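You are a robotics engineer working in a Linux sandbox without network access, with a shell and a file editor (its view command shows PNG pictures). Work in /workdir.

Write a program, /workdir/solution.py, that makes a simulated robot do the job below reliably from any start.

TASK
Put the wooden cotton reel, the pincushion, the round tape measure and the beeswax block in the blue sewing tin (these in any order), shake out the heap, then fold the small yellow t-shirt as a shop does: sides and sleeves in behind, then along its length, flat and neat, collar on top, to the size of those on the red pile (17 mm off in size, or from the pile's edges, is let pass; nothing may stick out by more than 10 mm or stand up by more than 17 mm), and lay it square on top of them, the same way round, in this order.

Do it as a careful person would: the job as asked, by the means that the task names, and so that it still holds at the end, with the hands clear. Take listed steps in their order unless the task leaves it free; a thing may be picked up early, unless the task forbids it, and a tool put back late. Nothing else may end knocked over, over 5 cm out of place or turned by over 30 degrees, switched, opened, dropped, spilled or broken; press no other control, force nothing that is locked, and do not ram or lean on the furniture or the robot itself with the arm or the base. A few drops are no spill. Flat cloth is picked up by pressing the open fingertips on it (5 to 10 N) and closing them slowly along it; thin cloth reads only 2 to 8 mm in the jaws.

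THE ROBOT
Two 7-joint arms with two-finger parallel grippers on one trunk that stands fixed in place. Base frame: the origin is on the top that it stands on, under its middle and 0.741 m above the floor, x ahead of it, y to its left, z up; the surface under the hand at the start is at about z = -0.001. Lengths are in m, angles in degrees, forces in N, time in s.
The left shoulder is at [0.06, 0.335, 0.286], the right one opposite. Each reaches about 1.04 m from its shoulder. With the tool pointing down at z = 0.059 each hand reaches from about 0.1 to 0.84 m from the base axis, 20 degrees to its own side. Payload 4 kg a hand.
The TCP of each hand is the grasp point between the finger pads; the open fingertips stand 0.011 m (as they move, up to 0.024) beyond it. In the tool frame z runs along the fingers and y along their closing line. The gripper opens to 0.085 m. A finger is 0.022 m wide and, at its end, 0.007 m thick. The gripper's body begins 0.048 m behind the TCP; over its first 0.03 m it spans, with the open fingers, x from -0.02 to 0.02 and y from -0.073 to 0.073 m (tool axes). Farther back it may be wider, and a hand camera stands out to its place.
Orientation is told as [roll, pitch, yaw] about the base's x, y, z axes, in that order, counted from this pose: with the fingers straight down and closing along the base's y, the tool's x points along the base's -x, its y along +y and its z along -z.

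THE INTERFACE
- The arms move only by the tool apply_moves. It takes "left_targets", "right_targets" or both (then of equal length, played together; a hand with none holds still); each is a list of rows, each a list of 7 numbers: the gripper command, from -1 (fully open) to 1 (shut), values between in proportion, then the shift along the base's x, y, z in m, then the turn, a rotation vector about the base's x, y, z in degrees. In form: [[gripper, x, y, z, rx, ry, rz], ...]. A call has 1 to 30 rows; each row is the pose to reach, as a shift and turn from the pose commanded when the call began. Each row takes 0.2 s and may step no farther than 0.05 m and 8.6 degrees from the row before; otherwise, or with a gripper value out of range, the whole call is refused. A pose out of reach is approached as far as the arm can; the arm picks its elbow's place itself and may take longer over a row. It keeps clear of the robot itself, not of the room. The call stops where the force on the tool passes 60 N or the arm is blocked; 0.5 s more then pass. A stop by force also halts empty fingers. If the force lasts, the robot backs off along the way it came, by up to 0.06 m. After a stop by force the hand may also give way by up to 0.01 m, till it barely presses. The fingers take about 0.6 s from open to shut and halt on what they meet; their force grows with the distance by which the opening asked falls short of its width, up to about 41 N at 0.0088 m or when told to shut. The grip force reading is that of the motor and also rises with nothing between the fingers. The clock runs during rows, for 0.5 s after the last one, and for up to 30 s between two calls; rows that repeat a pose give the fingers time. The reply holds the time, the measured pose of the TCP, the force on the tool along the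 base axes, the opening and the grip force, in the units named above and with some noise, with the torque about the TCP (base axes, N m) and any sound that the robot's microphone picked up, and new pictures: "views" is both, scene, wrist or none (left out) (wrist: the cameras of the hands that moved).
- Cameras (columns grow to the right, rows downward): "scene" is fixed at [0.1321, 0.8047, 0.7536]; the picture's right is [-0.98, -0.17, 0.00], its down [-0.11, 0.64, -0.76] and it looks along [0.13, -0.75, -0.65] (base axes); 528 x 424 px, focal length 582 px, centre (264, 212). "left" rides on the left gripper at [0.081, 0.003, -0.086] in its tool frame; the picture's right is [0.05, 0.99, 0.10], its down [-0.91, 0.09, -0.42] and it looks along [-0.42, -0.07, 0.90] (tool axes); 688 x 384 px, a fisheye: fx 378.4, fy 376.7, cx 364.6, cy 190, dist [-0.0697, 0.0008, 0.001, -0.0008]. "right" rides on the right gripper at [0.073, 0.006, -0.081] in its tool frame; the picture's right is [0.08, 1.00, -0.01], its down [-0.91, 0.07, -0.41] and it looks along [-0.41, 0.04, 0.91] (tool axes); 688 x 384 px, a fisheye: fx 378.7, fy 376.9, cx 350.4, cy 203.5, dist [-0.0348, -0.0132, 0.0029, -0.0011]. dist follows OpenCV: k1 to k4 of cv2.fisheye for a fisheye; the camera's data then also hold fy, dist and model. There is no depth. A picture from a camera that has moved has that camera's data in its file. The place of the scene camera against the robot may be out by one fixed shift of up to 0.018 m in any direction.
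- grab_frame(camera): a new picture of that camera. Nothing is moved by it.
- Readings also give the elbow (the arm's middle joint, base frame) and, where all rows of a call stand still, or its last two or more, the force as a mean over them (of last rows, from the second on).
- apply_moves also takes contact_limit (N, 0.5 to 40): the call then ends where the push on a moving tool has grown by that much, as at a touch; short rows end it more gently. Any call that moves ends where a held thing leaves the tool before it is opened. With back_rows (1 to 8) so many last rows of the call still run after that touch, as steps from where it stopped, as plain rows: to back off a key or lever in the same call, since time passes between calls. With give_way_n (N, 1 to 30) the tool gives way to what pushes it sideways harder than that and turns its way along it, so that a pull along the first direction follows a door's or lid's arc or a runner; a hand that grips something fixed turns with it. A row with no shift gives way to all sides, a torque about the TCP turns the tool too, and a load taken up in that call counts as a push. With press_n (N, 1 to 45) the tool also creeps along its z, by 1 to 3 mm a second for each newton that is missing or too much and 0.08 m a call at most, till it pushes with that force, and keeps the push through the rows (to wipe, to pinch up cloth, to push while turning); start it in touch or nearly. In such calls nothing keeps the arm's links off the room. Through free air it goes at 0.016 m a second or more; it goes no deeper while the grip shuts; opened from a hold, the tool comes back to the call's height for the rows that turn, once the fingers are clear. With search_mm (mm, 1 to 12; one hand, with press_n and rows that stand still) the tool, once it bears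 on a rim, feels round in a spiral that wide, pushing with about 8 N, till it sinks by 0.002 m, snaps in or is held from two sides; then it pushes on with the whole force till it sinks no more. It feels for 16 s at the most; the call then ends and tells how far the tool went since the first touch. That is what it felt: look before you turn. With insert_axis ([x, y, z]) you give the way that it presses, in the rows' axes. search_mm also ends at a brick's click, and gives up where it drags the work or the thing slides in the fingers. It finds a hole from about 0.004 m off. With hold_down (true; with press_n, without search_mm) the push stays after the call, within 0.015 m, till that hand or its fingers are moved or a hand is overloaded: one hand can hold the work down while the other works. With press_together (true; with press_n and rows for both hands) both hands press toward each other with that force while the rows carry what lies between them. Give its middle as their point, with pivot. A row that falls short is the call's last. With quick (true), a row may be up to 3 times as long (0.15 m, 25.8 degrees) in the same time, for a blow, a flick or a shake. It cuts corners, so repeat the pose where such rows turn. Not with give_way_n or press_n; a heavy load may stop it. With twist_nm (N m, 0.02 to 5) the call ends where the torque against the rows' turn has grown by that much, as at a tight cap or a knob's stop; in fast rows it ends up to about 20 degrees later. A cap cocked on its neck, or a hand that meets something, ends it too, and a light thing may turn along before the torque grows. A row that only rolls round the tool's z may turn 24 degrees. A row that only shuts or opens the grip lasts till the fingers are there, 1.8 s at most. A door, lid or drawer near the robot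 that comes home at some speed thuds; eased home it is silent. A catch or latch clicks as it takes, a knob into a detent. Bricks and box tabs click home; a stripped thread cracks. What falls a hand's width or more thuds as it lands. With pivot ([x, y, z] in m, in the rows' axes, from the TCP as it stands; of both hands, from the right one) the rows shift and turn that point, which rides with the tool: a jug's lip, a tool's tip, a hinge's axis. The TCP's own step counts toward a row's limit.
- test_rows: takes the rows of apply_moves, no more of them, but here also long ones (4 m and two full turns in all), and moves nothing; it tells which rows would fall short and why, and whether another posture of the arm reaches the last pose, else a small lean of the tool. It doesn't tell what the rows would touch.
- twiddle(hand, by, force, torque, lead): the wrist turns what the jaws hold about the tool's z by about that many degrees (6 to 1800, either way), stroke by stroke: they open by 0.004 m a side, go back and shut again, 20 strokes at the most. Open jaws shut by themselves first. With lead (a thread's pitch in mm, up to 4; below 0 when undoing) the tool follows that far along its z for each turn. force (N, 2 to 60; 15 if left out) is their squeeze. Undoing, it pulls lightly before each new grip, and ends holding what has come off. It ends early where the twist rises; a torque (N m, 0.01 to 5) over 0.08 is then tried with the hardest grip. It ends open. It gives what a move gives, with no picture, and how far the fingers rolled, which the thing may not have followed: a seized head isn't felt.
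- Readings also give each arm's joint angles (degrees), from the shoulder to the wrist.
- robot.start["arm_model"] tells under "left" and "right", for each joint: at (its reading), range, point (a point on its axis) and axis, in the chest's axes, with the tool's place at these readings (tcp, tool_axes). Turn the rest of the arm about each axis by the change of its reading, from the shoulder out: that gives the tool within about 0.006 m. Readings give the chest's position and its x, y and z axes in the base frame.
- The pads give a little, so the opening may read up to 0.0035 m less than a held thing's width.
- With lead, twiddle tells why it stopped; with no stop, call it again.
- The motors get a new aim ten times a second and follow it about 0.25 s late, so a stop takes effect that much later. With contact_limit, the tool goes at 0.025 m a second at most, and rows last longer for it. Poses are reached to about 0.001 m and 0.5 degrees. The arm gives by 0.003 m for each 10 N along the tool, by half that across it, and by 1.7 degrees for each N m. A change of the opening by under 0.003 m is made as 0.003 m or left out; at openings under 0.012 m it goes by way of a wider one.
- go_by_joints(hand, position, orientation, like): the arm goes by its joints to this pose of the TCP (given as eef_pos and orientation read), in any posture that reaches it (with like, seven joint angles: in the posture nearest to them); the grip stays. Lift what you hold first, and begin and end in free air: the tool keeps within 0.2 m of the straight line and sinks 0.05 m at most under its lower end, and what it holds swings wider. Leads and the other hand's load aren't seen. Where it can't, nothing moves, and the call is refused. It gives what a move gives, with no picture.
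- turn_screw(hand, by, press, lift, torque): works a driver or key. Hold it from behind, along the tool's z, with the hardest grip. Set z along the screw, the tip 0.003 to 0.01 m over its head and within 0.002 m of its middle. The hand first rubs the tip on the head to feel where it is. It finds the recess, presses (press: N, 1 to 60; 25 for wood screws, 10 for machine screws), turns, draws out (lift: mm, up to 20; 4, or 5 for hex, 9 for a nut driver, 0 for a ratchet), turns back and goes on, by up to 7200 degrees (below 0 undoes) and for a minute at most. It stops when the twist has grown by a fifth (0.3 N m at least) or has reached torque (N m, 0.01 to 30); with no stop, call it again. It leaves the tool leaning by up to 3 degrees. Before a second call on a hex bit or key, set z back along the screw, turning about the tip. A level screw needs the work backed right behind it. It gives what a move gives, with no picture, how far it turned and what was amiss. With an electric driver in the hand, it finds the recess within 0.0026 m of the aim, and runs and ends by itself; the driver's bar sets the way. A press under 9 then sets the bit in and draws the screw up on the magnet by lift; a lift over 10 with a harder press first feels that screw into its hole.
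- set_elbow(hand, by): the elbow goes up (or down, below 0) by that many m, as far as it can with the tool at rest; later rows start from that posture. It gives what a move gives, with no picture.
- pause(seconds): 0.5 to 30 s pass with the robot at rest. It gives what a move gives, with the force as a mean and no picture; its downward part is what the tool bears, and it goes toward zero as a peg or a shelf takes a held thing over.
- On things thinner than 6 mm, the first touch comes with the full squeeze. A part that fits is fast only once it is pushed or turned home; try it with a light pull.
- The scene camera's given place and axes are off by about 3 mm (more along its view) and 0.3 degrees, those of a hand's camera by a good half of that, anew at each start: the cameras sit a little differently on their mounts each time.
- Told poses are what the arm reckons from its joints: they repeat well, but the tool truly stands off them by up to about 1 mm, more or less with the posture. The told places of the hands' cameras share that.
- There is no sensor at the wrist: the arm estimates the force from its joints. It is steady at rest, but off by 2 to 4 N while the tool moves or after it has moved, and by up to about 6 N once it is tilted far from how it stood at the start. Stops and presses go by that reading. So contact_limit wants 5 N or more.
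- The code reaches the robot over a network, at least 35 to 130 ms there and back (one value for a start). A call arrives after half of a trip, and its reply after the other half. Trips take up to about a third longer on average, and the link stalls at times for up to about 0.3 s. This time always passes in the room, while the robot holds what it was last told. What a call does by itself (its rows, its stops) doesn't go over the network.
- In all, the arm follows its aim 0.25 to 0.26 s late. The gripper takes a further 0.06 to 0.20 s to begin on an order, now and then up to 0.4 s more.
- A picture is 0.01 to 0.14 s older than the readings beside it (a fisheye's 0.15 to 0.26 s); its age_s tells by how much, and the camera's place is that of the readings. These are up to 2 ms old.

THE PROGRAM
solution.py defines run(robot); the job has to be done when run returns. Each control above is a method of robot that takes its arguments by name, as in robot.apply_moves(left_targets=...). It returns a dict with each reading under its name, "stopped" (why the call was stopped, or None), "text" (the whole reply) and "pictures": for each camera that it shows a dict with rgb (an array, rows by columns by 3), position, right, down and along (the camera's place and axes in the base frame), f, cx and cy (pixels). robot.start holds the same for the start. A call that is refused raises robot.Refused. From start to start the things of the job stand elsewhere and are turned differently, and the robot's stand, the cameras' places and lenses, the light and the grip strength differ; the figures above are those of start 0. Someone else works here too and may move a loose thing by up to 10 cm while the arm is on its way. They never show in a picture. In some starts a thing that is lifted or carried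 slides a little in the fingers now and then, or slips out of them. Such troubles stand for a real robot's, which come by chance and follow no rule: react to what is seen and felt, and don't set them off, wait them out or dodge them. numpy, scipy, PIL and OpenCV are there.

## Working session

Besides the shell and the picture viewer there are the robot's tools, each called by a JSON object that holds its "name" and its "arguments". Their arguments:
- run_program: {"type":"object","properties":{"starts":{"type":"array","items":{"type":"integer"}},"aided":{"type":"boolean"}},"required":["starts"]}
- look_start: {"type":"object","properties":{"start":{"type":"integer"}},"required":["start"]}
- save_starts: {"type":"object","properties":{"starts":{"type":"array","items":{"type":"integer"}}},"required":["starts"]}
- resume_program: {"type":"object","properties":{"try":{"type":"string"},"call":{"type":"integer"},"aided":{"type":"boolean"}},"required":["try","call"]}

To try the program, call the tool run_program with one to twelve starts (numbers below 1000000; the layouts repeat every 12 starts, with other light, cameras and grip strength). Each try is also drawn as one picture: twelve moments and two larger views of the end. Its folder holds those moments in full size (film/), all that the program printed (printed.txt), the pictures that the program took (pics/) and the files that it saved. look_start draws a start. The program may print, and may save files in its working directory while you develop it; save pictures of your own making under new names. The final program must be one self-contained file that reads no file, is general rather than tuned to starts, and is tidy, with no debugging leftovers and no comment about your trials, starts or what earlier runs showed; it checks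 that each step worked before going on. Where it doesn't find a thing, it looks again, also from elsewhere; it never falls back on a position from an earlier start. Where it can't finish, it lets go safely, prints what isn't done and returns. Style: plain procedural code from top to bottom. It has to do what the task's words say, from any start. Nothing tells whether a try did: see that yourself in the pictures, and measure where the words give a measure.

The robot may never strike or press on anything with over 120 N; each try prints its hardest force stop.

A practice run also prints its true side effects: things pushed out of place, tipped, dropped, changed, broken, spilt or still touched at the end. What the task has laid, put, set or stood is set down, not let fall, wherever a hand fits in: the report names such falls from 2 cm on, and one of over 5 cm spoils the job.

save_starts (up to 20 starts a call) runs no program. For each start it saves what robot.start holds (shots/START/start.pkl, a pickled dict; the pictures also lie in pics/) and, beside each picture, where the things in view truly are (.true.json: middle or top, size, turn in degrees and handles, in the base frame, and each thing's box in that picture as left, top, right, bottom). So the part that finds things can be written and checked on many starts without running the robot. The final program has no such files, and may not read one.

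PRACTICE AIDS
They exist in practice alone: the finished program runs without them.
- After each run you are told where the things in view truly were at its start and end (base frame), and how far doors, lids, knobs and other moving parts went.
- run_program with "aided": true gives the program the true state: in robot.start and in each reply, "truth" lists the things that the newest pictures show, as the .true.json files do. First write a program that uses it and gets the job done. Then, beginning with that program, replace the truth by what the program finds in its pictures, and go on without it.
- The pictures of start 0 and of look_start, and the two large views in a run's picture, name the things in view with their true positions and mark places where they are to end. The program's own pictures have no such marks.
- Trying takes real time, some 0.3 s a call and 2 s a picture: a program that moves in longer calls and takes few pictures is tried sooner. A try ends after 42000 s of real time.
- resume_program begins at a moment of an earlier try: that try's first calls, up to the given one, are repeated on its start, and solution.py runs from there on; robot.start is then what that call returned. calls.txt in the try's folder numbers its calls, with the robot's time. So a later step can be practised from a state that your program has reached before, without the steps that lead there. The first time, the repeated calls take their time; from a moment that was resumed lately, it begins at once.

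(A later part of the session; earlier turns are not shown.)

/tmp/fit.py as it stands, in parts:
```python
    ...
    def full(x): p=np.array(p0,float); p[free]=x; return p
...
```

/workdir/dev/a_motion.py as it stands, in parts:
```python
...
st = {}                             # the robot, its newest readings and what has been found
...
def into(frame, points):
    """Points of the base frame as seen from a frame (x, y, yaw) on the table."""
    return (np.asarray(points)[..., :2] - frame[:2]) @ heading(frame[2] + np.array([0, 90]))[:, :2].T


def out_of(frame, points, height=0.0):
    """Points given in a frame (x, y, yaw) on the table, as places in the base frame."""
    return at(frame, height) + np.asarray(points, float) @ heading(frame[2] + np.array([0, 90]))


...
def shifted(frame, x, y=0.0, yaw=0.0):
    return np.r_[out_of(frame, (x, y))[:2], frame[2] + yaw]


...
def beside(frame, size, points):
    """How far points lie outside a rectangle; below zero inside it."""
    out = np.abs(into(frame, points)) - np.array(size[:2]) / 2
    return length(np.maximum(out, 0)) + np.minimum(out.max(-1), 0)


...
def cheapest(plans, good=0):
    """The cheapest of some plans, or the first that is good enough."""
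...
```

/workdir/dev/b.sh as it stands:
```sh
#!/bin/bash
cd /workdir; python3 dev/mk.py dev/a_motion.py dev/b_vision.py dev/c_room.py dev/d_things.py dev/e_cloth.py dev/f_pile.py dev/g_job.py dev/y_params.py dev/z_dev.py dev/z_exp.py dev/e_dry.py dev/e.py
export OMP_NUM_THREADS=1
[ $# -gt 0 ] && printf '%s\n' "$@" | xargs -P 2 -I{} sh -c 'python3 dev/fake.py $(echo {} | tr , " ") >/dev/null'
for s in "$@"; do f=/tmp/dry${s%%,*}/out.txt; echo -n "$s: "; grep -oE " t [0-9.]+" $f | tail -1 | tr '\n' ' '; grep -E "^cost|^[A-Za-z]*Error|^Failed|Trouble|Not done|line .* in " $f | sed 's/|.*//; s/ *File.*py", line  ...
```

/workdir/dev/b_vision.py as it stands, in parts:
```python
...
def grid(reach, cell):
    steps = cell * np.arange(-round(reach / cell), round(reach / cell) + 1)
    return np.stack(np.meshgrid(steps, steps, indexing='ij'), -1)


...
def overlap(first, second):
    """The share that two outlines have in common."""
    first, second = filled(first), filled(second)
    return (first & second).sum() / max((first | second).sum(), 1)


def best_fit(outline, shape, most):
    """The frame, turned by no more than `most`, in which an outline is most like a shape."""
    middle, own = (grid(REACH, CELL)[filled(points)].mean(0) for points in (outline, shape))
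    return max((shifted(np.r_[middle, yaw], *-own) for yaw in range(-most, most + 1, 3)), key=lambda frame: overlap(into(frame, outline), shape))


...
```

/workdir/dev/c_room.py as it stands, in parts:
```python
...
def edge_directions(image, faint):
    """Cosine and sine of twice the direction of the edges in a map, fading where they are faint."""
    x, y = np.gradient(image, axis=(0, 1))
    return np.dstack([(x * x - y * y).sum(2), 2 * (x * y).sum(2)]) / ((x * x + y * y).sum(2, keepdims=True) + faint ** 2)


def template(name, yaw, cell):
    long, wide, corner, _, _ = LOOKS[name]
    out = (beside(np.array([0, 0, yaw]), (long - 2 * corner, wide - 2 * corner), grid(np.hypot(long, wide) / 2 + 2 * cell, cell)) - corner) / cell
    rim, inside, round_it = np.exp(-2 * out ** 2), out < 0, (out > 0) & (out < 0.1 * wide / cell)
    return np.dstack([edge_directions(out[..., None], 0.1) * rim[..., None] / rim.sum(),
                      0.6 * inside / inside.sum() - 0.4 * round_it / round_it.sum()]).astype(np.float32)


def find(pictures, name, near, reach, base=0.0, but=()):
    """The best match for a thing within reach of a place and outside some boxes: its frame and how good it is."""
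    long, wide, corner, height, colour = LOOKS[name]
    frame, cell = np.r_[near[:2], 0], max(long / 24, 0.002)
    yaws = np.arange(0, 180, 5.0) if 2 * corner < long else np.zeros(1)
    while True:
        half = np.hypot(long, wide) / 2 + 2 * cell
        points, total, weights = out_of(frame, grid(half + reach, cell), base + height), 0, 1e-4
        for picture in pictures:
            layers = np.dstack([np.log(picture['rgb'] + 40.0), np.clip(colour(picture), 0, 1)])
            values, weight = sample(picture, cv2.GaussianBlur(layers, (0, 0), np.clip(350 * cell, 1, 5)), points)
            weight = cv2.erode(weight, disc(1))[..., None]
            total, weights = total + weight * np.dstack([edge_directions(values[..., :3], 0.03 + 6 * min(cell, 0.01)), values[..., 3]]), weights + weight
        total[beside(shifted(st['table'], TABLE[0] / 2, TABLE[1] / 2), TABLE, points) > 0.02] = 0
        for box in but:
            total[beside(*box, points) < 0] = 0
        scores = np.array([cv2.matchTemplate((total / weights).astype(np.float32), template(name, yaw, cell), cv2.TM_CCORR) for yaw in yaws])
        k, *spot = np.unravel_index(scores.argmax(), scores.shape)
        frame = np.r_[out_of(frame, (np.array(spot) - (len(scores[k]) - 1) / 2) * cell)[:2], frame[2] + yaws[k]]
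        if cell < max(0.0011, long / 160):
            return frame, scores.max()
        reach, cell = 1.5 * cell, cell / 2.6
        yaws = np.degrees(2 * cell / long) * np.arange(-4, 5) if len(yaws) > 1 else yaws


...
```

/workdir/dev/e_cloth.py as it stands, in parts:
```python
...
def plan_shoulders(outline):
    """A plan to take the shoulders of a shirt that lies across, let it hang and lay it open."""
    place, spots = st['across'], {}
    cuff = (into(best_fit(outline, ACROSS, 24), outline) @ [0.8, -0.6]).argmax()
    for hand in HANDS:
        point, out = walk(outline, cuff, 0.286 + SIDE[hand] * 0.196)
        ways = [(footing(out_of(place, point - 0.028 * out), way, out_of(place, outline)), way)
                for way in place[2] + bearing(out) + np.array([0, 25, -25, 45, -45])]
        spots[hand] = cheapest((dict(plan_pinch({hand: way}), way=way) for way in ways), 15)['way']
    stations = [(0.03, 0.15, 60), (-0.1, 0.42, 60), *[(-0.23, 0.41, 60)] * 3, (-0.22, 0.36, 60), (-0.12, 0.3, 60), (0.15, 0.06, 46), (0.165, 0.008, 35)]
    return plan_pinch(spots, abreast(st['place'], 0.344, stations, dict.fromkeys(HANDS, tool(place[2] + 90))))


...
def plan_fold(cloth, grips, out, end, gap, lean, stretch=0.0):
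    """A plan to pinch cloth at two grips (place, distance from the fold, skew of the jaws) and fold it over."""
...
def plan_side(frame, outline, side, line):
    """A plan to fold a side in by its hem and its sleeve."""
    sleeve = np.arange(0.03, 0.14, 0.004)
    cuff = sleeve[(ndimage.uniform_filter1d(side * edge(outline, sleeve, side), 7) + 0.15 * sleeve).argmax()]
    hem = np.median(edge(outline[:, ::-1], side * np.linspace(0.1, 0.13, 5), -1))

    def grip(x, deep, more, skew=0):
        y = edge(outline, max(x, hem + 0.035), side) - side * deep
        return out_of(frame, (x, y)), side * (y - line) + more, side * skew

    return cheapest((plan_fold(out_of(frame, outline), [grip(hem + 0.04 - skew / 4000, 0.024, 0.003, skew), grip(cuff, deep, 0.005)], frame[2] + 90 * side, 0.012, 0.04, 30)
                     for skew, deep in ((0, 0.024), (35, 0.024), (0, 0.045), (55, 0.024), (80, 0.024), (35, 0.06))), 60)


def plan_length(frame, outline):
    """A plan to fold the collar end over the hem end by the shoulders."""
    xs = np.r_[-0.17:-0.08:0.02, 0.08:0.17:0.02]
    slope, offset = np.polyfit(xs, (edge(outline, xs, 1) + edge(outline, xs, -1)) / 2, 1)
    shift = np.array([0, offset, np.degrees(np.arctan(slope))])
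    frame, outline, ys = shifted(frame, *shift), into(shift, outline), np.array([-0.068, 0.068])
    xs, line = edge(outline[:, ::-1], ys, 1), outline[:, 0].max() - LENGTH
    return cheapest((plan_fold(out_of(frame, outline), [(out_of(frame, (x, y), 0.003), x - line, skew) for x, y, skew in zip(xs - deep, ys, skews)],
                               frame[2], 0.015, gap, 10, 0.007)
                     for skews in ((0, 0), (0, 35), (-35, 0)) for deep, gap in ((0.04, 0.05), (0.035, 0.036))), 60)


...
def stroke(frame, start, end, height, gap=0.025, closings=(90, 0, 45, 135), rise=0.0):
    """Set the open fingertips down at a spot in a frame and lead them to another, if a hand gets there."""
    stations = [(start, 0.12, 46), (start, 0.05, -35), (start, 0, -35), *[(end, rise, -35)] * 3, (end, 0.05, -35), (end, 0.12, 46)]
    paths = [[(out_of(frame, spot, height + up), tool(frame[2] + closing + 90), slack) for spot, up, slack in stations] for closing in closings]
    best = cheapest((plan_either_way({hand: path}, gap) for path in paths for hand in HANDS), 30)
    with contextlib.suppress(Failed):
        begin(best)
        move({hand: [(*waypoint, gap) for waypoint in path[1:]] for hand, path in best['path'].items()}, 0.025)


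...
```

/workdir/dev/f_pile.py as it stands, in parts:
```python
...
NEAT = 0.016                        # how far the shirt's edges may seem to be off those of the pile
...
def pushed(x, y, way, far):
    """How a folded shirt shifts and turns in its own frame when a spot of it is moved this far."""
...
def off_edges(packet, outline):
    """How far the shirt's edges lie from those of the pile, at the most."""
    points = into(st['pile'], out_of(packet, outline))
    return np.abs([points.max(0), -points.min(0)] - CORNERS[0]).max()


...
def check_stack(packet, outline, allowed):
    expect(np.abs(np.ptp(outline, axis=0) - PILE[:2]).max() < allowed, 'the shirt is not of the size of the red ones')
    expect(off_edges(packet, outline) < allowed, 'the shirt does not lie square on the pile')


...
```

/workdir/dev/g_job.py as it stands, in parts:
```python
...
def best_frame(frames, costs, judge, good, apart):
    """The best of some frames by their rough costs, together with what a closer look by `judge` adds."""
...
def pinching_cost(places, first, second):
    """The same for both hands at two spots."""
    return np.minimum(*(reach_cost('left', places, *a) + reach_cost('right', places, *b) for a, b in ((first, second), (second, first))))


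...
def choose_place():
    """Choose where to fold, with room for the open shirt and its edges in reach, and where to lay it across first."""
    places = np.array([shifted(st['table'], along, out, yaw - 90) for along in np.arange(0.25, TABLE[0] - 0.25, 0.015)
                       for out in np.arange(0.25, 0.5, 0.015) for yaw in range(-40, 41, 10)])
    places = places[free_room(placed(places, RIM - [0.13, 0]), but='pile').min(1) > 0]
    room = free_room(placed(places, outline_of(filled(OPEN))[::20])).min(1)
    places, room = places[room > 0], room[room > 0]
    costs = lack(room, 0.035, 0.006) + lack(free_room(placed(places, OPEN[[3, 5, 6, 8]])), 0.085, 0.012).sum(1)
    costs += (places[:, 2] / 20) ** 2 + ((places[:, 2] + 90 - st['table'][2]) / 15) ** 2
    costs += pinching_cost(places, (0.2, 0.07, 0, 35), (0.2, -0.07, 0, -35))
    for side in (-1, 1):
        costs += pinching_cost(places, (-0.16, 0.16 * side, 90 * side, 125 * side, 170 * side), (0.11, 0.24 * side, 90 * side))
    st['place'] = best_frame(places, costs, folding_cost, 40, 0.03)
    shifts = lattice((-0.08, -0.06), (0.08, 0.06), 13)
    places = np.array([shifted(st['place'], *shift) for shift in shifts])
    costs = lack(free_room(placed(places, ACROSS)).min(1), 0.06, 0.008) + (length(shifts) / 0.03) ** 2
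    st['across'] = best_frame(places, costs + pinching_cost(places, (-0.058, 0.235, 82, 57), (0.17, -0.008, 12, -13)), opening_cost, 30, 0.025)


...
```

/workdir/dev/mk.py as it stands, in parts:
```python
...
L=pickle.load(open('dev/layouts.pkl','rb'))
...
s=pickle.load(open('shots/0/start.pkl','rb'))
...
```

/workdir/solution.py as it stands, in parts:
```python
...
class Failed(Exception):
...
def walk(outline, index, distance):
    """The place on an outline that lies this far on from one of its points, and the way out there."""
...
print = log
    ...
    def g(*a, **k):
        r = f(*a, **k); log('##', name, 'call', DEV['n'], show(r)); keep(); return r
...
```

```bash
cd /workdir; cat dev/f_pile.py
```

```text
# ---------------------------------------------------------------- onto the pile

GRIP_DEPTH = 0.02                   # how far in from its edge the folded shirt is pinched
SHORT = 0.03                        # how far short of its place it is laid first, so that the pile's corners show
AXLE = 0.044                        # how far behind its middle it turns when it is trailed
BODY = (0.2, 0.176)                 # a folded shirt without its collar
CORNERS, RIM = footprint(PILE, 1), footprint(PILE, 5)
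NEAT = 0.016                        # how far the shirt's edges may seem to be off those of the pile
DRAG_RADIUS = 0.058                 # how far from its middle the pile's drag on the table acts

# Where the pile can be pushed, and the way into it there.
SPOTS = np.array([(x, side * PILE[1] / 2, -90 * side) for side in (-1, 1) for x in (-0.075, 0, 0.075)]
                 + [(end * PILE[0] / 2, y, 90 + 90 * end) for end in (-1, 1) for y in (-0.06, 0, 0.06)])


def see_pile():
    """Find the frame of the pile's top shirt, with x toward its collar and away from its print."""
    pictures = view(patch(st['pile'], (-0.14, -0.12), (0.14, 0.12), PILE[2]), (0.4, 0.48), steep=4)
    frame, score = find(pictures, 'pile', st['pile'], 0.12)
    expect(score > SURE, 'the red pile is not to be seen')
    red, cells = from_above(pictures, redness, frame, 0.14, 0.034)[0], grid(0.14, CELL)
    inner = (np.abs(cells) < 0.07).all(2)
    red = red > 0.45 * np.median(red[inner])
    if cells[inner & ~red][:, 0].sum() > 0:
        frame, red = shifted(frame, 0, 0, 180), red[::-1, ::-1]
    exact = packet_of(frame, outline_of(red))[0]
    st['pile'][:] = exact if length(exact[:2] - frame[:2]) < 0.015 and abs(exact[2] - frame[2]) < 4 else frame


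def off_body(frame, points):
    return beside(shifted(frame, -0.009), BODY, points)


def follow_pile(ways=(1, 1, 1)):
    """Correct x, y and yaw of the pile's top shirt by what the newest pictures show of it beside the yellow one."""
    red, known = from_above(st['pictures'], redness, st['pile'], 0.2, 0.036)
    cells, yellow = grid(0.2, CELL), outline_of(cv2.dilate(cloth_map(st['pictures'], st['pile'], 0.036)[0], disc(1)))
    expect(yellow is not None, 'the yellow shirt is not on the pile')
    known &= (cells[..., 0] < 0.06) & ~filled(cv2.convexHull(yellow.astype(np.float32))[:, 0], 0.2)
    over_table = free_room(out_of(st['pile'], cells), but='pile') > 0
    votes = np.where(red > 0.7, 0.4 + 0.6 * over_table, -1) * known         # the floor has red tiles
    shifts = np.array([np.insert(grid(0.05, CELL), 2, yaw, axis=2) for yaw in range(-12, 13)])
    bodies = [off_body(np.array([0, 0, yaw]), grid(0.15, CELL)) < 0 for yaw in shifts[:, 0, 0, 2]]
    scores = [cv2.matchTemplate(votes.astype(np.float32), body.astype(np.float32), cv2.TM_CCORR) for body in bodies]
    st['pile'][:] = shifted(st['pile'], *shifts.reshape(-1, 3)[(scores - length(shifts * [1500, 1500, 3])).argmax()] * ways)


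def see_packet(near):
    height, st['loose'] = level(near) + 0.012, near[2]
    outline = see_cloth(near, patch(near, (-0.14, -0.12), (0.14, 0.12), height), height, (0.42, 0.5), steep=5)
    outline = outline_of(cv2.morphologyEx(filled(outline).astype(np.uint8), cv2.MORPH_CLOSE, disc(14)))     # the print may reach an edge
    expect(print_shows(outline), 'the front of the shirt is not on top')
    rough = best_fit(outline, CORNERS, 36)
    packet, outline = packet_of(shifted(near, *rough), into(rough, outline))
    expect(overlap(outline, CORNERS) > 0.75, 'the folded shirt is out of shape')
    return packet, outline


def fold_edge(outline):
    return np.median(edge(outline[:, ::-1], np.linspace(-0.06, 0.06, 7), -1))


def routes(packet, goal):
    """The frames along many routes on which the shirt, drawn by its fold, follows like a trailer to the goal.

    Each is made of a straight, a bend, a straight, a bend and a straight; a radius above zero bends to the left.
    """
    radii = np.outer((1, -1), (0.07, 0.095, 0.125, 0.17, 0.25)).ravel()
    lead, first, second, last = np.transpose([*itertools.product(np.arange(0, 0.25, 0.04), radii, radii, (0, 0.03, 0.08, 0.15, 0.22, 0.3))])
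    yaw = packet[2] + 180
    between = out_of(goal, np.c_[AXLE + last, -second]) - out_of(packet, np.c_[AXLE - lead, -first])
    slant = np.arcsin(np.clip((second - first) / length(between), -1, 1))
    across = bearing(between) - np.degrees(slant)
    bends = [np.abs(radius) * np.radians(np.sign(radius) * angle % 360) for radius, angle in ((first, across - yaw), (second, goal[2] + 180 - across))]
    legs = [(lead, np.inf), (bends[0], first), (length(between) * np.cos(slant), np.inf), (bends[1], second), (last, np.inf)]
    left, place = np.linspace(0, sum(long for long, _ in legs), 40), out_of(packet, (AXLE, 0))
    for long, radius in legs:
        part = np.clip(left, 0, long)
        angle = np.degrees(part / radius)
        left, place, yaw = left - long, place + (part * np.sinc(angle / 360))[..., None] * heading(yaw + angle / 2), yaw + angle
    return np.dstack([(place + AXLE * heading(yaw))[..., :2], yaw - 180])[:, np.abs(slant) < 1.5]


def best_route(packet, pile):
    """The frames along a short, smooth route with room round it that brings the folded shirt onto a pile."""
    frames = routes(packet, shifted(pile, SHORT))
    swept = placed(frames[1:], RIM)
    steps, turns = length(np.diff(frames[..., :2], axis=0)), np.radians(np.diff(frames[..., 2], axis=0))
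    near = np.clip(1 - beside(pile, PILE, swept).min(2) / 0.06, 0.0, 2.5)
    room = free_room(swept, but='pile').min(2)
    crowded = lack(room, 0.025, 0.002) + lack(room, 0.005, 0.0005)
    costs = (steps * (10 + 20 * near + crowded) + turns ** 2 / steps * (0.1 + 8 * near + (turns / steps / 12) ** 4)).sum(0)
    return {'cost': costs.min(), 'frames': frames[:, costs.argmin()], 'pile': pile}


def best_landing(packet):
    """The best route onto the pile, which may be turned toward it where room is short."""
    def turned(yaw):
        pile = shifted(st['home'], 0, np.clip(yaw / 500, -0.022, 0.022), yaw)
        room = free_room(out_of(pile, RIM), but='pile').min()
        return dearer(best_route(packet, pile), (yaw != 0) * (20 + abs(yaw) / 4 + lack(room, 0.005, 0.001)))

    return cheapest(map(turned, (0, -22, 22, -31, 31, -40, 40)), 55)


def pushed(x, y, way, far):
    """How a folded shirt shifts and turns in its own frame when a spot of it is moved this far."""
    along, across, _ = heading(way).T
    spin = (x * across - y * along) / (DRAG_RADIUS ** 2 + x * x + y * y)
    angle = np.degrees(spin * far)
    drift = (along + spin * y) * heading(angle / 2).T + (across - spin * x) * heading(angle / 2 + 90).T
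    return np.c_[(far * np.sinc(angle / 360) * drift[:2]).T, angle]


def plan_push(x, y, way, far):
    """A plan to push the pile with the side of the fingers, whose tips reach down to its lowest shirt."""
    first, middle, last = (shifted(shifted(st['pile'], *shift), x, y, way) for shift in pushed(x, y, np.full(3, way), np.linspace(0, far, 3)))
    stations = ((first, 0.02, 0.14, 25), (first, 0.02, 0.07, 8), (first, 0.02, 0, 0), (middle, 0, 0, 0), (last, 0, 0, 0),
                (last, 0.02, 0.003, 0), (last, 0.02, 0.14, 25))

    def planned(lean, hand):
        path = [(out_of(frame, (-back - FINGER / 2, 0), 0.006 + abs(lean) / 5000 + up),
                 turn(lean * heading(frame[2])) @ tool(frame[2], 11, frame[2]), slack) for frame, back, up, slack in stations]
        return dearer(plan_either_way({hand: path}, 0.01), abs(lean) / 5)

    return cheapest(itertools.starmap(planned, itertools.product((0, 18, -18, 32, -32, 44, -44), HANDS)), 20)


def push(spot):
    """Push the pile (x, y, way, how far) and note where that should leave it."""
    best = plan_push(*spot)
    begin(best)
    (hand, path), = best['path'].items()
    if move({hand: [(*path[0], 0.01), path[1]]}) and move({hand: [path[2]]}, contact_limit=6):
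        move({hand: path[3:]}, 0.015)
        st['pile'][:] = shifted(st['pile'], *pushed(*np.transpose([spot]))[0])
    else:
        move({hand: path[1::-1]})


def next_push(goal, failed):
    """The first of the two pushes that bring the pile nearest to a frame, at another spot than the failed ones."""
    reach = [plan_push(*spot, 0.04)['cost'] + BARRED * sum(all(spot[:2] == other[:2]) for other in failed) for spot in SPOTS]
    which, slant, far = np.transpose([*itertools.product(range(len(SPOTS)), (0, -20, 20), np.r_[0, 0.012:0.11:0.006])])
    pushes = np.c_[SPOTS[which.astype(int)] + np.outer(slant, (0, 0, 1)), far]
    shifts, costs = pushed(*pushes.T), (far > 0) * (3 + np.take(reach, which.astype(int)) / 10 + 20 * far + np.abs(slant) / 20)
    misses = (length(placed(shifts, shifts[:, :2]) - into(st['pile'], goal)) / 0.005) ** 2
    misses += ((shifts[:, 2:] + shifts[:, 2] - wrap(goal[2] - st['pile'][2])) / 2) ** 2
    room = free_room(out_of(st['pile'], placed(shifts, RIM)), but='pile').min(1)
    cramped = lack(room, min(0.015, room[0], free_room(out_of(goal, RIM), but='pile').min()), 0.002)
    for _ in range(8):
        best = pushes[((misses + costs).min(1) + costs + cramped + BARRED * (far == 0)).argmin()]
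        if plan_push(*best)['cost'] < BARRED:
            return best
        costs += BARRED * (far > 0) * (pushes[:, :3] == best[:3]).all(1)
    raise Failed('the pile is out of reach')


def pile_miss(goal):
    return length(st['pile'][:2] - goal[:2]) + abs(wrap(st['pile'][2] - goal[2])) / 400


def push_pile(goal, see, first=None):
    """Push the pile as near to a frame as it gets, after a first push if one is given; `see` finds it anew."""
    box, failed = st['boxes'].pop('pile'), []
    for attempt in range(7):
        if first is None and pile_miss(goal) < 0.017 + 0.002 * attempt:
            break
        with contextlib.suppress(Failed):
            failed.append(first or next_push(goal, failed))
            push(failed[-1])
            failed.clear()
            see()
        first = None
    st['boxes']['pile'] = box


def plan_transfer(packet, outline):
    """A plan to drag the folded shirt low along the best route, lifting its fold only over the pile's edge."""
    packet = shifted(packet, fold_edge(outline) + PILE[0] / 2)
    frames, grip = best_route(packet, st['pile'])['frames'], np.array([(GRIP_DEPTH - PILE[0] / 2, 0)])
    places = placed(frames, grip)[:, 0]
    run = np.cumsum(length(np.diff(places, axis=0, prepend=places[:1])))
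    fold = beside(st['pile'], PILE, placed(frames, grip + np.outer((-0.08, 0, 0.08), (0, 1))))
    first, rim = (run[off > -0.005].max(initial=0) for off in (fold.min(1), fold[:, 1]))
    nodes = np.linspace(0, run[-1], 2 + int(run[-1] / 0.04))
    heights = np.interp(nodes, [first - 0.12, first - 0.035, min(rim + 0.015, run[-1] - 0.05), run[-1]], [0.035, 0.1, 0.1, PILE[2] + 0.02])
    frames = np.column_stack([np.interp(nodes, run, column) for column in frames.T])
    places, outs = placed(frames, grip)[:, 0], frames[:, 2] + 180
    path = [(at(place, height), tool(angle + 90), 58) for place, height, angle in zip(places, heights, outs)]
    end, axes, _ = path.pop()
    path += [(end + far * heading(outs[-1]), axes, 35) for far in (0, 0.06)]
    plans = (plan_pinch({hand: (at(places[0], 0.004), outs[0])}, {hand: path[1:]}, 2 * GRIP_DEPTH) for hand in HANDS)
    return dict(cheapest(plans), frames=frames, places=places)


def lay_down(hand, spot, looks=0):
    """Let go of the shirt at a spot (x, y, way out) of the top red one; with looks, hop after that where it is dragged along."""
    axes = upright(hand)

    def over_spot(far, height):
        return out_of(shifted(st['pile'], *spot), (far, 0), PILE[2] + height), axes, 46

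    for _ in range(looks):
        st['pictures'] = [look(hand)]
        follow_pile((1, 0, 0))
        far = length((over_spot(0, 0)[0] - pose(hand)[0])[:2])
        if far < 0.006 or into(st['table'], st['pile'])[1] > TABLE[1] - 0.1:
            break
        carry({hand: [over_spot(-far, 0.02 + 1.2 * far), over_spot(-far / 3, 0.02 + 1.2 * far), over_spot(0, 0.02)]}, pace=0.015)
    carry({hand: [over_spot(0, 0.012)]})
    move({hand: [(None, None, 0.025)]})
    carry({hand: [over_spot(0.035, 0.024), over_spot(0.035, 0.12)]}, pace=0.02)


def draw(best, spot, looks=0):
    """Draw the shirt as planned and lay it down at a spot of the pile; False if it does not get there."""
    try:
        (hand, path), = pinch(best).items()
        kept(follow({hand: path[:-1]}, 0.025))
        lay_down(hand, spot, looks)
        return True
    except Failed as trouble:
        print('Trouble with drawing the shirt: %s' % trouble)
        release()
        return False


def transfer(packet):
    """Draw the folded shirt onto the pile, taking it anew where it slips out on the way."""
    for _ in range(4):
        best = plan_transfer(*see_packet(packet))
        if draw(best, (GRIP_DEPTH + SHORT - PILE[0] / 2, 0, 180), looks=4):
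            return
        away = length(best['places'] - pose(*best['path'])[0][:2])
        packet = best['frames'][away.argmin() if away.min() < 0.04 else 0]
        if pile_miss(packet) < 0.12:
            return
    raise Failed('the shirt does not get onto the pile')


def off_edges(packet, outline):
    """How far the shirt's edges lie from those of the pile, at the most."""
    points = into(st['pile'], out_of(packet, outline))
    return np.abs([points.max(0), -points.min(0)] - CORNERS[0]).max()


def off_square(packet, outline):
    """The same for its edges and corners."""
    return max(off_edges(packet, outline), np.abs(into(st['pile'], out_of(packet, 0.7 * CORNERS)) - 0.7 * CORNERS).max())


def tug(packet, outline, allowed):
    """Draw the shirt square on the pile by the best spot of its fold; False if there is no need or no gain.

    Its sides are taken only where it lies far off, since there the upper half may come alone.
    """
    sides = (-1, 1) if off_edges(packet, outline) > NEAT else ()
    spots = [(edge(outline[:, ::-1], y, -1) + GRIP_DEPTH, y, 180) for y in np.linspace(-0.05, 0.05, 11)]
    spots += [(x, edge(outline, x, side) - side * GRIP_DEPTH, 90 * side) for side in sides for x in np.linspace(-0.06, 0.04, 11)]
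    x, y, out, slant, far = np.transpose([(*spot, slant, far) for spot in spots for slant in range(-50, 51, 5) for far in np.arange(0.004, 0.1, 0.002)])
    shifts = pushed(x, y, out + slant, far)
    costs = (length(shifts[:, :2] - into(packet, st['pile'])) / 0.003) ** 2 + ((shifts[:, 2] - wrap(st['pile'][2] - packet[2])) / 1.7) ** 2
    i = (costs + (slant / 35) ** 2 + np.where(out == 180, (y / 0.04) ** 2, 4)).argmin()
    if off_square(packet, outline) < max(allowed, off_square(shifted(packet, *shifts[i]), outline) + 0.004):
        return False
    start, stretch = shifted(packet, x[i], y[i], out[i]), 0.004 + 0.25 * min(far[i], 0.04)
    end = shifted(shifted(shifted(packet, *shifts[i]), x[i], y[i], out[i]), stretch)
    path = [(out_of(end, (beyond, 0), PILE[2] + 0.02), tool(end[2] + 90), 35) for beyond in (0, 0.035)]
    best = cheapest(plan_pinch({hand: (at(start, 0.004), start[2])}, {hand: path}, 2 * GRIP_DEPTH) for hand in HANDS)
    draw(best, (*into(st['pile'], end), end[2] - st['pile'][2]))
    return best['cost'] < BARRED


def see_stack():
    """Look at the shirt on the pile and at the red one under it; give the shirt's frame and outline."""
    packet, outline = see_packet(st['pile'])
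    follow_pile()
    return packet, outline


def bulge(outline, longer=0.005):
    """The point that sticks out farthest from a folded shirt, which may be so much too long, and the shift that would bring it in."""
    right, left = (np.median(edge(outline, np.linspace(-0.085, 0.085, 18), side)) for side in (-1, 1))
    shifts = np.clip(outline, (fold_edge(outline), right), (outline[:, 0].min() + PILE[0] + longer, left)) - outline
    worst = length(shifts) > length(shifts).max() - CELL
    worst &= length(outline - outline[length(shifts).argmax()]) < 0.04
    return outline[worst].mean(0), shifts[length(shifts).argmax()]


def smooth_out():
    """Pat the shirt on the pile flat and stroke in what sticks out; give its frame and outline."""
    packet, _ = see_packet(st['pile'])
    for spot in itertools.product(np.linspace(-0.076, 0.076, 5), (-0.056, 0, 0.056)):
        stroke(packet, spot, spot, PILE[2] + 0.005)
    for spot in itertools.product((0.054, -0.006, -0.066), np.linspace(0.058, -0.058, 5)):
        stroke(packet, spot, spot, PILE[2] + 0.005, closings=(0, 45, 135, 90))
    packet, outline = see_packet(st['pile'])
    for spring in (0.008, 0.012, 0.016):
        point, shift = bulge(outline)
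        if length(shift) > 0.007:
            start, end, pleat = point + np.outer((0.022, 0.022 + length(shift) + spring, 0.077), unit(shift))
            stroke(packet, start, end, PILE[2] + 0.006, closings=bearing(shift) + np.array([0, 45, -45, 90]))
            stroke(packet, pleat, pleat, PILE[2] + 0.005)
            packet, outline = see_packet(st['pile'])
    return packet, outline


def check_stack(packet, outline, allowed):
    expect(np.abs(np.ptp(outline, axis=0) - PILE[:2]).max() < allowed, 'the shirt is not of the size of the red ones')
    expect(off_edges(packet, outline) < allowed, 'the shirt does not lie square on the pile')


def lay_on_pile(packet):
    """Turn the pile toward the folded shirt if need be, draw the shirt onto it, square them and push the pile back."""
    see_pile()
    landing = best_landing(packet)['pile']
    st['boxes']['shirt'] = (packet, PILE)
    push_pile(landing, see_pile)
    del st['boxes']['shirt']
    landing = st['pile'].copy()
    transfer(packet)
    slipped = -into(landing, st['pile'])[0]
    if slipped > 0.012:
        see_stack()
        push_pile(landing, see_stack, (-PILE[0] / 2, 0, 0, slipped + 0.004))
    packet, outline = see_stack()
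    for allowed in (0.008, 0.0105, 0.012, 0.013):
        if tug(packet, outline, allowed):
            packet, outline = see_packet(st['pile'])
    check_stack(packet, outline, 2 * NEAT)
    under = (*into(packet, st['pile']), st['pile'][2] - packet[2])
    push_pile(st['home'], lambda: np.copyto(st['pile'], shifted(see_packet(st['pile'])[0], *under)))
    packet, outline = smooth_out()
    for allowed in (0.014, 0.015):
        if tug(packet, outline, allowed):
            packet, outline = smooth_out()
    expect(length(bulge(outline, NEAT)[1]) < 0.0105, 'a part of the shirt sticks out')
    check_stack(packet, outline, NEAT)
```

```bash
cd /workdir; for i in $(seq 1 56); do if [ $(wc -l < /tmp/dry_all.txt) -ge 12 ]; then break; fi; sleep 10; done; cat /tmp/dry_all.txt; cat dev/z_dev.py; cat dev/y_params.py; cat dev/t.sh
```

```text
0:  t 677.6 
1:  t 773.4 
2:  t 683.1 
3:  t 818.6 
4:  t 719.2 
5:  t 676.7 
6:  t 706.9 
7:  t 877.8 
8:  t 749.5 
9:  t 708.7 
10:  t 635.0 
11:  t 922.2 


# ======== development harness
import builtins, pickle, time, traceback
np.set_printoptions(precision=3, suppress=True, linewidth=200)
DEV = dict(n=0, shots=[], log=[], t0=time.time(), cpu=time.process_time())
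def log(*a):
    with open('out.txt', 'a') as f: builtins.print(*a, file=f)
def keep():
    DEV.setdefault('states', {})[DEV['n']] = pickle.dumps({k: v for k, v in st.items() if k not in ('robot', 'now', 'arm')})
_command = command
def command(name, **arguments):
    t = time.time(); t0 = st['now']['t']; cpu = time.process_time() - DEV['cpu']
    r = _command(name, **arguments)
    DEV['n'] += 1; DEV['cpu'] = time.process_time()
    hands = [h for h in HANDS if h + '_targets' in arguments or arguments.get('hand') == h]
    s = f"[{DEV['n']}] {name[:5]} {time.time()-t:.0f}s t {r['t']} +{r['t']-t0:.1f}" + (f' cpu {cpu:.1f}' if cpu > 0.5 else '')
    for h in hands: s += f" | {h[0]} {pose(h)[0]} lean {np.degrees(np.arccos(min(1,-pose(h)[1][2,2]))):.0f} gap {r[h+'_finger_gap']} F {r[h+'_ft_force']} q {[round(x) for x in r[h+'_joint angles']]}"
    log(s)
    for l in r['text'].split('\n'):
        if l and not l.startswith(('t:', 'left_', 'right_', 'chest', 'left joints allow', 'right joints allow', 'truth', 'hardest', 'stops so')): log('    !!', l[:200])
    return r
def snap(*cams, tag=''):
    for c in cams:
        r = st['robot'].grab_frame(camera=c)
        DEV['n'] += 1
        DEV['shots'].append(dict(r['pictures'][c], cam=c, tag=tag, call=DEV['n'], truth=r.get('truth'), gap=dict(st['gap']), reading={k: v for k, v in st['now'].items() if k not in ('pictures', 'text', 'truth')}))
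        tr = [x for x in r.get('truth') or [] if 'yellow' in x['name']]
        if tr: DEV['shirt'] = tr[0]
        log(f"[{DEV['n']}] snap#{len(DEV['shots'])-1} {c} {tag}", *[f"top {x['top_z']} open {x['lies_open']} own {x['own_corners']} neck {x['neck']}" for x in tr[:1] if c == cams[-1]])
    return DEV['shots'][-1]
def look(hand):
    p = snap(hand); p['hidden'] = robot_in(p, hand); return p
_view = view
def view(points, *args, **options):
    ps = _view(points, *args, **options)
    for p in ps: p.update(group=DEV['n'], mid=points.mean(0), level=max(0.008, points[0, 2] - st['table_z']))
    return ps
def dev_finish():
    pickle.dump(DEV['shots'], open('shots.pkl', 'wb'))
    pickle.dump({k: v for k, v in st.items() if k not in ('robot', 'now')}, open('st.pkl', 'wb'))
    log('real total', round(time.time() - DEV['t0']))
def run(robot):
    st.update(robot=robot, now=robot.start, boxes={})
    st['gap'] = {h: (0.0 if jaw(h) < 0.02 else jaw(h)) for h in HANDS}
    read_arms(robot.start if 'arm_model' in robot.start else ARM0)
    read_cameras(robot.start if robot.start['t'] == 0 else {'pictures': {h: snap(h) for h in HANDS}})
    try: main()
    except Exception: log(traceback.format_exc())
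    finally: dev_finish()
def why(best):
    for hand, q in best['q'].items():
        b = arm_balls(hand, q); o = arm_balls(OTHER[hand], best['q'][OTHER[hand]]) if OTHER[hand] in best['q'] else arm_balls(OTHER[hand], joints(OTHER[hand]))[:5]
        miss = length(kinematics(hand, q)[0] - [p for p, _ in best['path'][hand]])
        for k, (s, g, og, jr) in enumerate(zip(strain(hand, q, miss < 0.002, o), room_gap(b), ball_gap(b, o), joint_room(hand, q))):
            if s > 8: log(f'why {hand[0]}{k}/{len(q)} s {s:.0f} room {g:.3f} other {og:.3f} joint {jr:.0f} miss {miss[k]:.3f}', q[k].round().astype(int), best['path'][hand][k][0])
P = dict()
job = run
#!/bin/bash
# troubles of a run
cd /workdir; for d in runs/$1_*; do echo "${d##*start}: $(cat $d/out.txt $d/printed.txt 2>/dev/null | grep -E "Trouble|Not done|^Done|Error|leant on" | sed 's/Trouble with folding the shirt onto the pile: //; s/the shirt //; s/ *!! //' | tr '\n' ';')"; done
```

```bash
cd /workdir; python3 - <<'EOF'
p='dev/f_pile.py'; s=open(p).read()
a="""    check_stack(packet, outline, NEAT)
"""
assert s.endswith(a)
s+="""    print('The folded shirt measures %.0f by %.0f mm and lies within %.0f mm of the edges of the pile.'
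          % (*1000 * np.ptp(outline, axis=0), 1000 * off_edges(packet, outline)))
"""
open(p,'w').write(s)
EOF
cat > dev/f.sh <<'EOF'
#!/bin/bash
cd /workdir; cat dev/{a_motion,b_vision,c_room,d_things,e_cloth,f_pile,g_job}.py > solution.py; python3 -c "import ast;ast.parse(open('solution.py').read())"; wc -l solution.py
EOF
chmod +x dev/f.sh; dev/b.sh 0; tail -5 /tmp/dry0/out.txt | cut -c1-200; grep -n "measures" /tmp/dry0/out.txt; dev/f.sh; cat dev/chk.py; python3 -m pyflakes solution.py; awk '{ if (length($0)>140) c++ } END {print c " lines over 140"}' solution.py; awk '{ print length($0) }' solution.py | sort -n | tail -5
```

```text
0:  t 677.6 
[257] apply 0s t 675.9 +1.3 | l [0.15  0.627 0.409] lean 16 gap 0.024 F [0.0, 0.0, 0.0] q [-88, 8, -4, 77, -10, 107, 7]
[258] snap#44 left  top 0.111 open 0.21 own [[0.135, 0.086, 0.001], [0.121, 0.158, 0.001], [0.223, 0.223, 0.0], [0.051, 0.104, 0.0]] neck [0.142, 0.253, 0.005]
[259] apply 0s t 677.6 +1.7 | l [0.05  0.57  0.409] lean 16 gap 0.024 F [0.0, 0.0, 0.0] q [-99, 1, 3, 85, -7, 109, 25]
[260] snap#45 left  top 0.111 open 0.21 own [[0.135, 0.086, 0.001], [0.121, 0.158, 0.001], [0.223, 0.223, 0.0], [0.051, 0.104, 0.0]] neck [0.142, 0.253, 0.005]
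real total 30
316:The folded shirt measures 220 by 182 mm and lies within 1 mm of the edges of the pile.
1893 solution.py
exec(open('dev/a_motion.py').read())
import pickle
np.set_printoptions(precision=3,suppress=True,linewidth=150)
L=pickle.load(open('dev/layouts.pkl','rb'))
for lay,h,q in [(0,'right',[8.7,20,-42.4,64.3,1.5,111.8,131.1]),(0,'left',[42,11.9,69.2,76.3,-3.2,115.7,-152.5]),(8,'right',[75,-25,80,114,-27,57,81])]+[(l,h,pickle.load(open(f'runs/{d}/log.pkl','rb'))[k][3][h]) for l,h,d,k in [(8,'left','008_start32',-1),(8,'right','008_start20',-1),(8,'right','008_start8',-1),(7,'left','006_start7',0),(11,'left','006_start11',0),(9,'right','006_start9',1),(2,'right','006_start2',1)]]:
    s=pickle.load(open(f'shots/{lay}/start.pkl','rb')); read_arms(s)
    a,B,u,v,T=L[lay]; st.update(corner=B,table_axes=np.array([u,v]),table_z=T['mending board']['foot_top_z'][0],now=s)
    b=arm_balls(h,np.array(q)); print(lay,h,round(room_gap(b),3),'elbow',on_table(b[9]),b[9,2].round(3),'wrist',on_table(b[13]),b[13,2].round(3))
for h in HANDS:
    p,R=pose(h); print(posture(h,p,R),joints(h))
import time;t=time.time()
for i in range(100): posture(h,p,R)
print(time.time()-t);t=time.time()
for i in range(100): room_gap(arm_balls(h,joints(h)))
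print(time.time()-t)
12 lines over 140
151
152
152
153
172
python3.13: No module named pyflakes
```

```bash
cd /workdir; dev/f.sh; tail -5 solution.py; cat > dev/unused.py <<'EOF'
import ast,collections,builtins
src=open('/workdir/solution.py').read(); t=ast.parse(src)
loads=collections.Counter(n.id for n in ast.walk(t) if isinstance(n,ast.Name) and isinstance(n.ctx,ast.Load))
top=set()
for n in t.body:
    if isinstance(n,(ast.FunctionDef,ast.ClassDef)): top.add(n.name)
    elif isinstance(n,ast.Assign): top|={x.id for tt in n.targets for x in ast.walk(tt) if isinstance(x,ast.Name)}
    elif isinstance(n,(ast.Import,ast.ImportFrom)): top|={(a.asname or a.name) for a in n.names}
print('unused top', [n for n in top if not loads[n]])
for f in t.body:
    if isinstance(f,ast.FunctionDef):
        l={n.id for n in ast.walk(f) if isinstance(n,ast.Name) and isinstance(n.ctx,ast.Load)}
        s={n.id for n in ast.walk(f) if isinstance(n,ast.Name) and isinstance(n.ctx,ast.Store)}|{a.arg for a in ast.walk(f) if isinstance(a,ast.arg)}|{g.name for g in ast.walk(f) if isinstance(g,(ast.FunctionDef,ast.ExceptHandler)) and g is not f and g.name}
        if s-l-{'_'}: print(f.name,'unused',s-l-{'_'})
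        if l-s-top-set(dir(builtins)): print(f.name,'undefined',l-s-top-set(dir(builtins)))
        if s&top: print(f.name,'shadows',s&top)
EOF
python3 dev/unused.py; grep -nE "truth|open\(|pickle|P\[" solution.py; awk 'length($0)>140 {print FILENAME": "FNR": "length($0)}' dev/{a_motion,b_vision,c_room,d_things,e_cloth,f_pile,g_job}.py
```

```text
1893 solution.py
        pass
    st['left undone'] += [what for what, _, _ in steps]
    attempt('putting the pile back', put_pile_back, 2)
    attempt('putting the tin back', put_tin_back, 3)
    print('Not done: ' + '; '.join(st['left undone']) if st['left undone'] else 'Done.')
unused top []
joint_route shadows {'spread'}
walk shadows {'run'}
edge shadows {'level'}
packet_of shadows {'fold'}
push_pile shadows {'attempt'}
plan_transfer shadows {'fold', 'run'}
dev/b_vision.py: 203: 145
dev/c_room.py: 42: 146
dev/c_room.py: 60: 153
dev/c_room.py: 64: 141
dev/e_cloth.py: 218: 152
dev/e_cloth.py: 274: 172
dev/e_cloth.py: 285: 148
dev/e_cloth.py: 301: 144
dev/f_pile.py: 76: 151
dev/f_pile.py: 119: 142
dev/f_pile.py: 263: 152
dev/g_job.py: 60: 143
```

```bash
cd /workdir; python3 - <<'EOF'
import re,ast
def ren(path,func,old,new):
    s=open(path).read(); t=ast.parse(s); L=s.split('\n')
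    f=[n for n in t.body if isinstance(n,ast.FunctionDef) and n.name==func][0]
    for n in sorted((n for n in ast.walk(f) if isinstance(n,ast.Name) and n.id==old),key=lambda n:(-n.lineno,-n.col_offset)):
        l=L[n.lineno-1]; L[n.lineno-1]=l[:n.col_offset]+new+l[n.end_col_offset:]
    open(path,'w').write('\n'.join(L))
ren('dev/a_motion.py','joint_route','spread','scatter')
ren('dev/e_cloth.py','walk','run','gone')
ren('dev/e_cloth.py','edge','level','there')
ren('dev/e_cloth.py','packet_of','fold','crease')
ren('dev/f_pile.py','push_pile','attempt','pushes')
ren('dev/f_pile.py','plan_transfer','fold','crease')
ren('dev/f_pile.py','plan_transfer','run','gone')
def sub(p,a,b):
    s=open(p).read(); assert s.count(a)==1,(p,a); open(p,'w').write(s.replace(a,b))
sub('dev/b_vision.py',"""    return max((shifted(np.r_[middle, yaw], *-own) for yaw in range(-most, most + 1, 3)), key=lambda frame: overlap(into(frame, outline), shape))""",
"""    frames = (shifted(np.r_[middle, yaw], *-own) for yaw in range(-most, most + 1, 3))
    return max(frames, key=lambda frame: overlap(into(frame, outline), shape))""")
sub('dev/c_room.py',"""    out = (beside(np.array([0, 0, yaw]), (long - 2 * corner, wide - 2 * corner), grid(np.hypot(long, wide) / 2 + 2 * cell, cell)) - corner) / cell""",
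"""    cells = grid(np.hypot(long, wide) / 2 + 2 * cell, cell)
    out = (beside(np.array([0, 0, yaw]), (long - 2 * corner, wide - 2 * corner), cells) - corner) / cell""")
sub('dev/c_room.py',"""            total, weights = total + weight * np.dstack([edge_directions(values[..., :3], 0.03 + 6 * min(cell, 0.01)), values[..., 3]]), weights + weight""",
"""            features = np.dstack([edge_directions(values[..., :3], 0.03 + 6 * min(cell, 0.01)), values[..., 3]])
            total, weights = total + weight * features, weights + weight""")
sub('dev/c_room.py',"""        scores = np.array([cv2.matchTemplate((total / weights).astype(np.float32), template(name, yaw, cell), cv2.TM_CCORR) for yaw in yaws])""",
"""        features = (total / weights).astype(np.float32)
        scores = np.array([cv2.matchTemplate(features, template(name, yaw, cell), cv2.TM_CCORR) for yaw in yaws])""")
sub('dev/e_cloth.py',"""*[(-0.23, 0.41, 60)] * 3, (-0.22, 0.36, 60), (-0.12""","""*[(-0.23, 0.41, 60)] * 3,
                (-0.22, 0.36, 60), (-0.12""")
sub('dev/e_cloth.py',"""    return cheapest((plan_fold(out_of(frame, outline), [grip(hem + 0.04 - skew / 4000, 0.024, 0.003, skew), grip(cuff, deep, 0.005)], frame[2] + 90 * side, 0.012, 0.04, 30)""",
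"""    return cheapest((plan_fold(out_of(frame, outline), [grip(hem + 0.04 - skew / 4000, 0.024, 0.003, skew), grip(cuff, deep, 0.005)],
                               frame[2] + 90 * side, 0.012, 0.04, 30)""")
sub('dev/e_cloth.py',"""    return cheapest((plan_fold(out_of(frame, outline), [(out_of(frame, (x, y), 0.003), x - line, skew) for x, y, skew in zip(xs - deep, ys, skews)],
""","""    return cheapest((plan_fold(out_of(frame, outline),
                               [(out_of(frame, (x, y), 0.003), x - line, skew) for x, y, skew in zip(xs - deep, ys, skews)],
""")
sub('dev/e_cloth.py',"""for spot, up, slack in stations] for closing in closings]""","""for spot, up, slack in stations]
             for closing in closings]""")
sub('dev/f_pile.py',"""% 360) for radius, angle in ((first""","""% 360)
             for radius, angle in ((first""")
sub('dev/f_pile.py',"""    first, middle, last = (shifted(shifted(st['pile'], *shift), x, y, way) for shift in pushed(x, y, np.full(3, way), np.linspace(0, far, 3)))""",
"""    shifts = pushed(x, y, np.full(3, way), np.linspace(0, far, 3))
    first, middle, last = (shifted(shifted(st['pile'], *shift), x, y, way) for shift in shifts)""")
sub('dev/f_pile.py',"""    x, y, out, slant, far = np.transpose([(*spot, slant, far) for spot in spots for slant in range(-50, 51, 5) for far in np.arange(0.004, 0.1, 0.002)])""",
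"""    tugs = [(*spot, slant, far) for spot in spots for slant in range(-50, 51, 5) for far in np.arange(0.004, 0.1, 0.002)]
    x, y, out, slant, far = np.transpose(tugs)""")
sub('dev/g_job.py',"""    st['across'] = best_frame(places, costs + pinching_cost(places, (-0.058, 0.235, 82, 57), (0.17, -0.008, 12, -13)), opening_cost, 30, 0.025)""",
"""    costs += pinching_cost(places, (-0.058, 0.235, 82, 57), (0.17, -0.008, 12, -13))
    st['across'] = best_frame(places, costs, opening_cost, 30, 0.025)""")
EOF
dev/b.sh 0 3; dev/f.sh; python3 dev/unused.py; awk '{ print length($0) }' solution.py | sort -n | tail -1; mkdir -p /workdir/keep; cp solution.py keep/final_v1.py
```

```text
0:  t 677.6 
3:  t 818.6 
1905 solution.py
unused top ['run']
141
```

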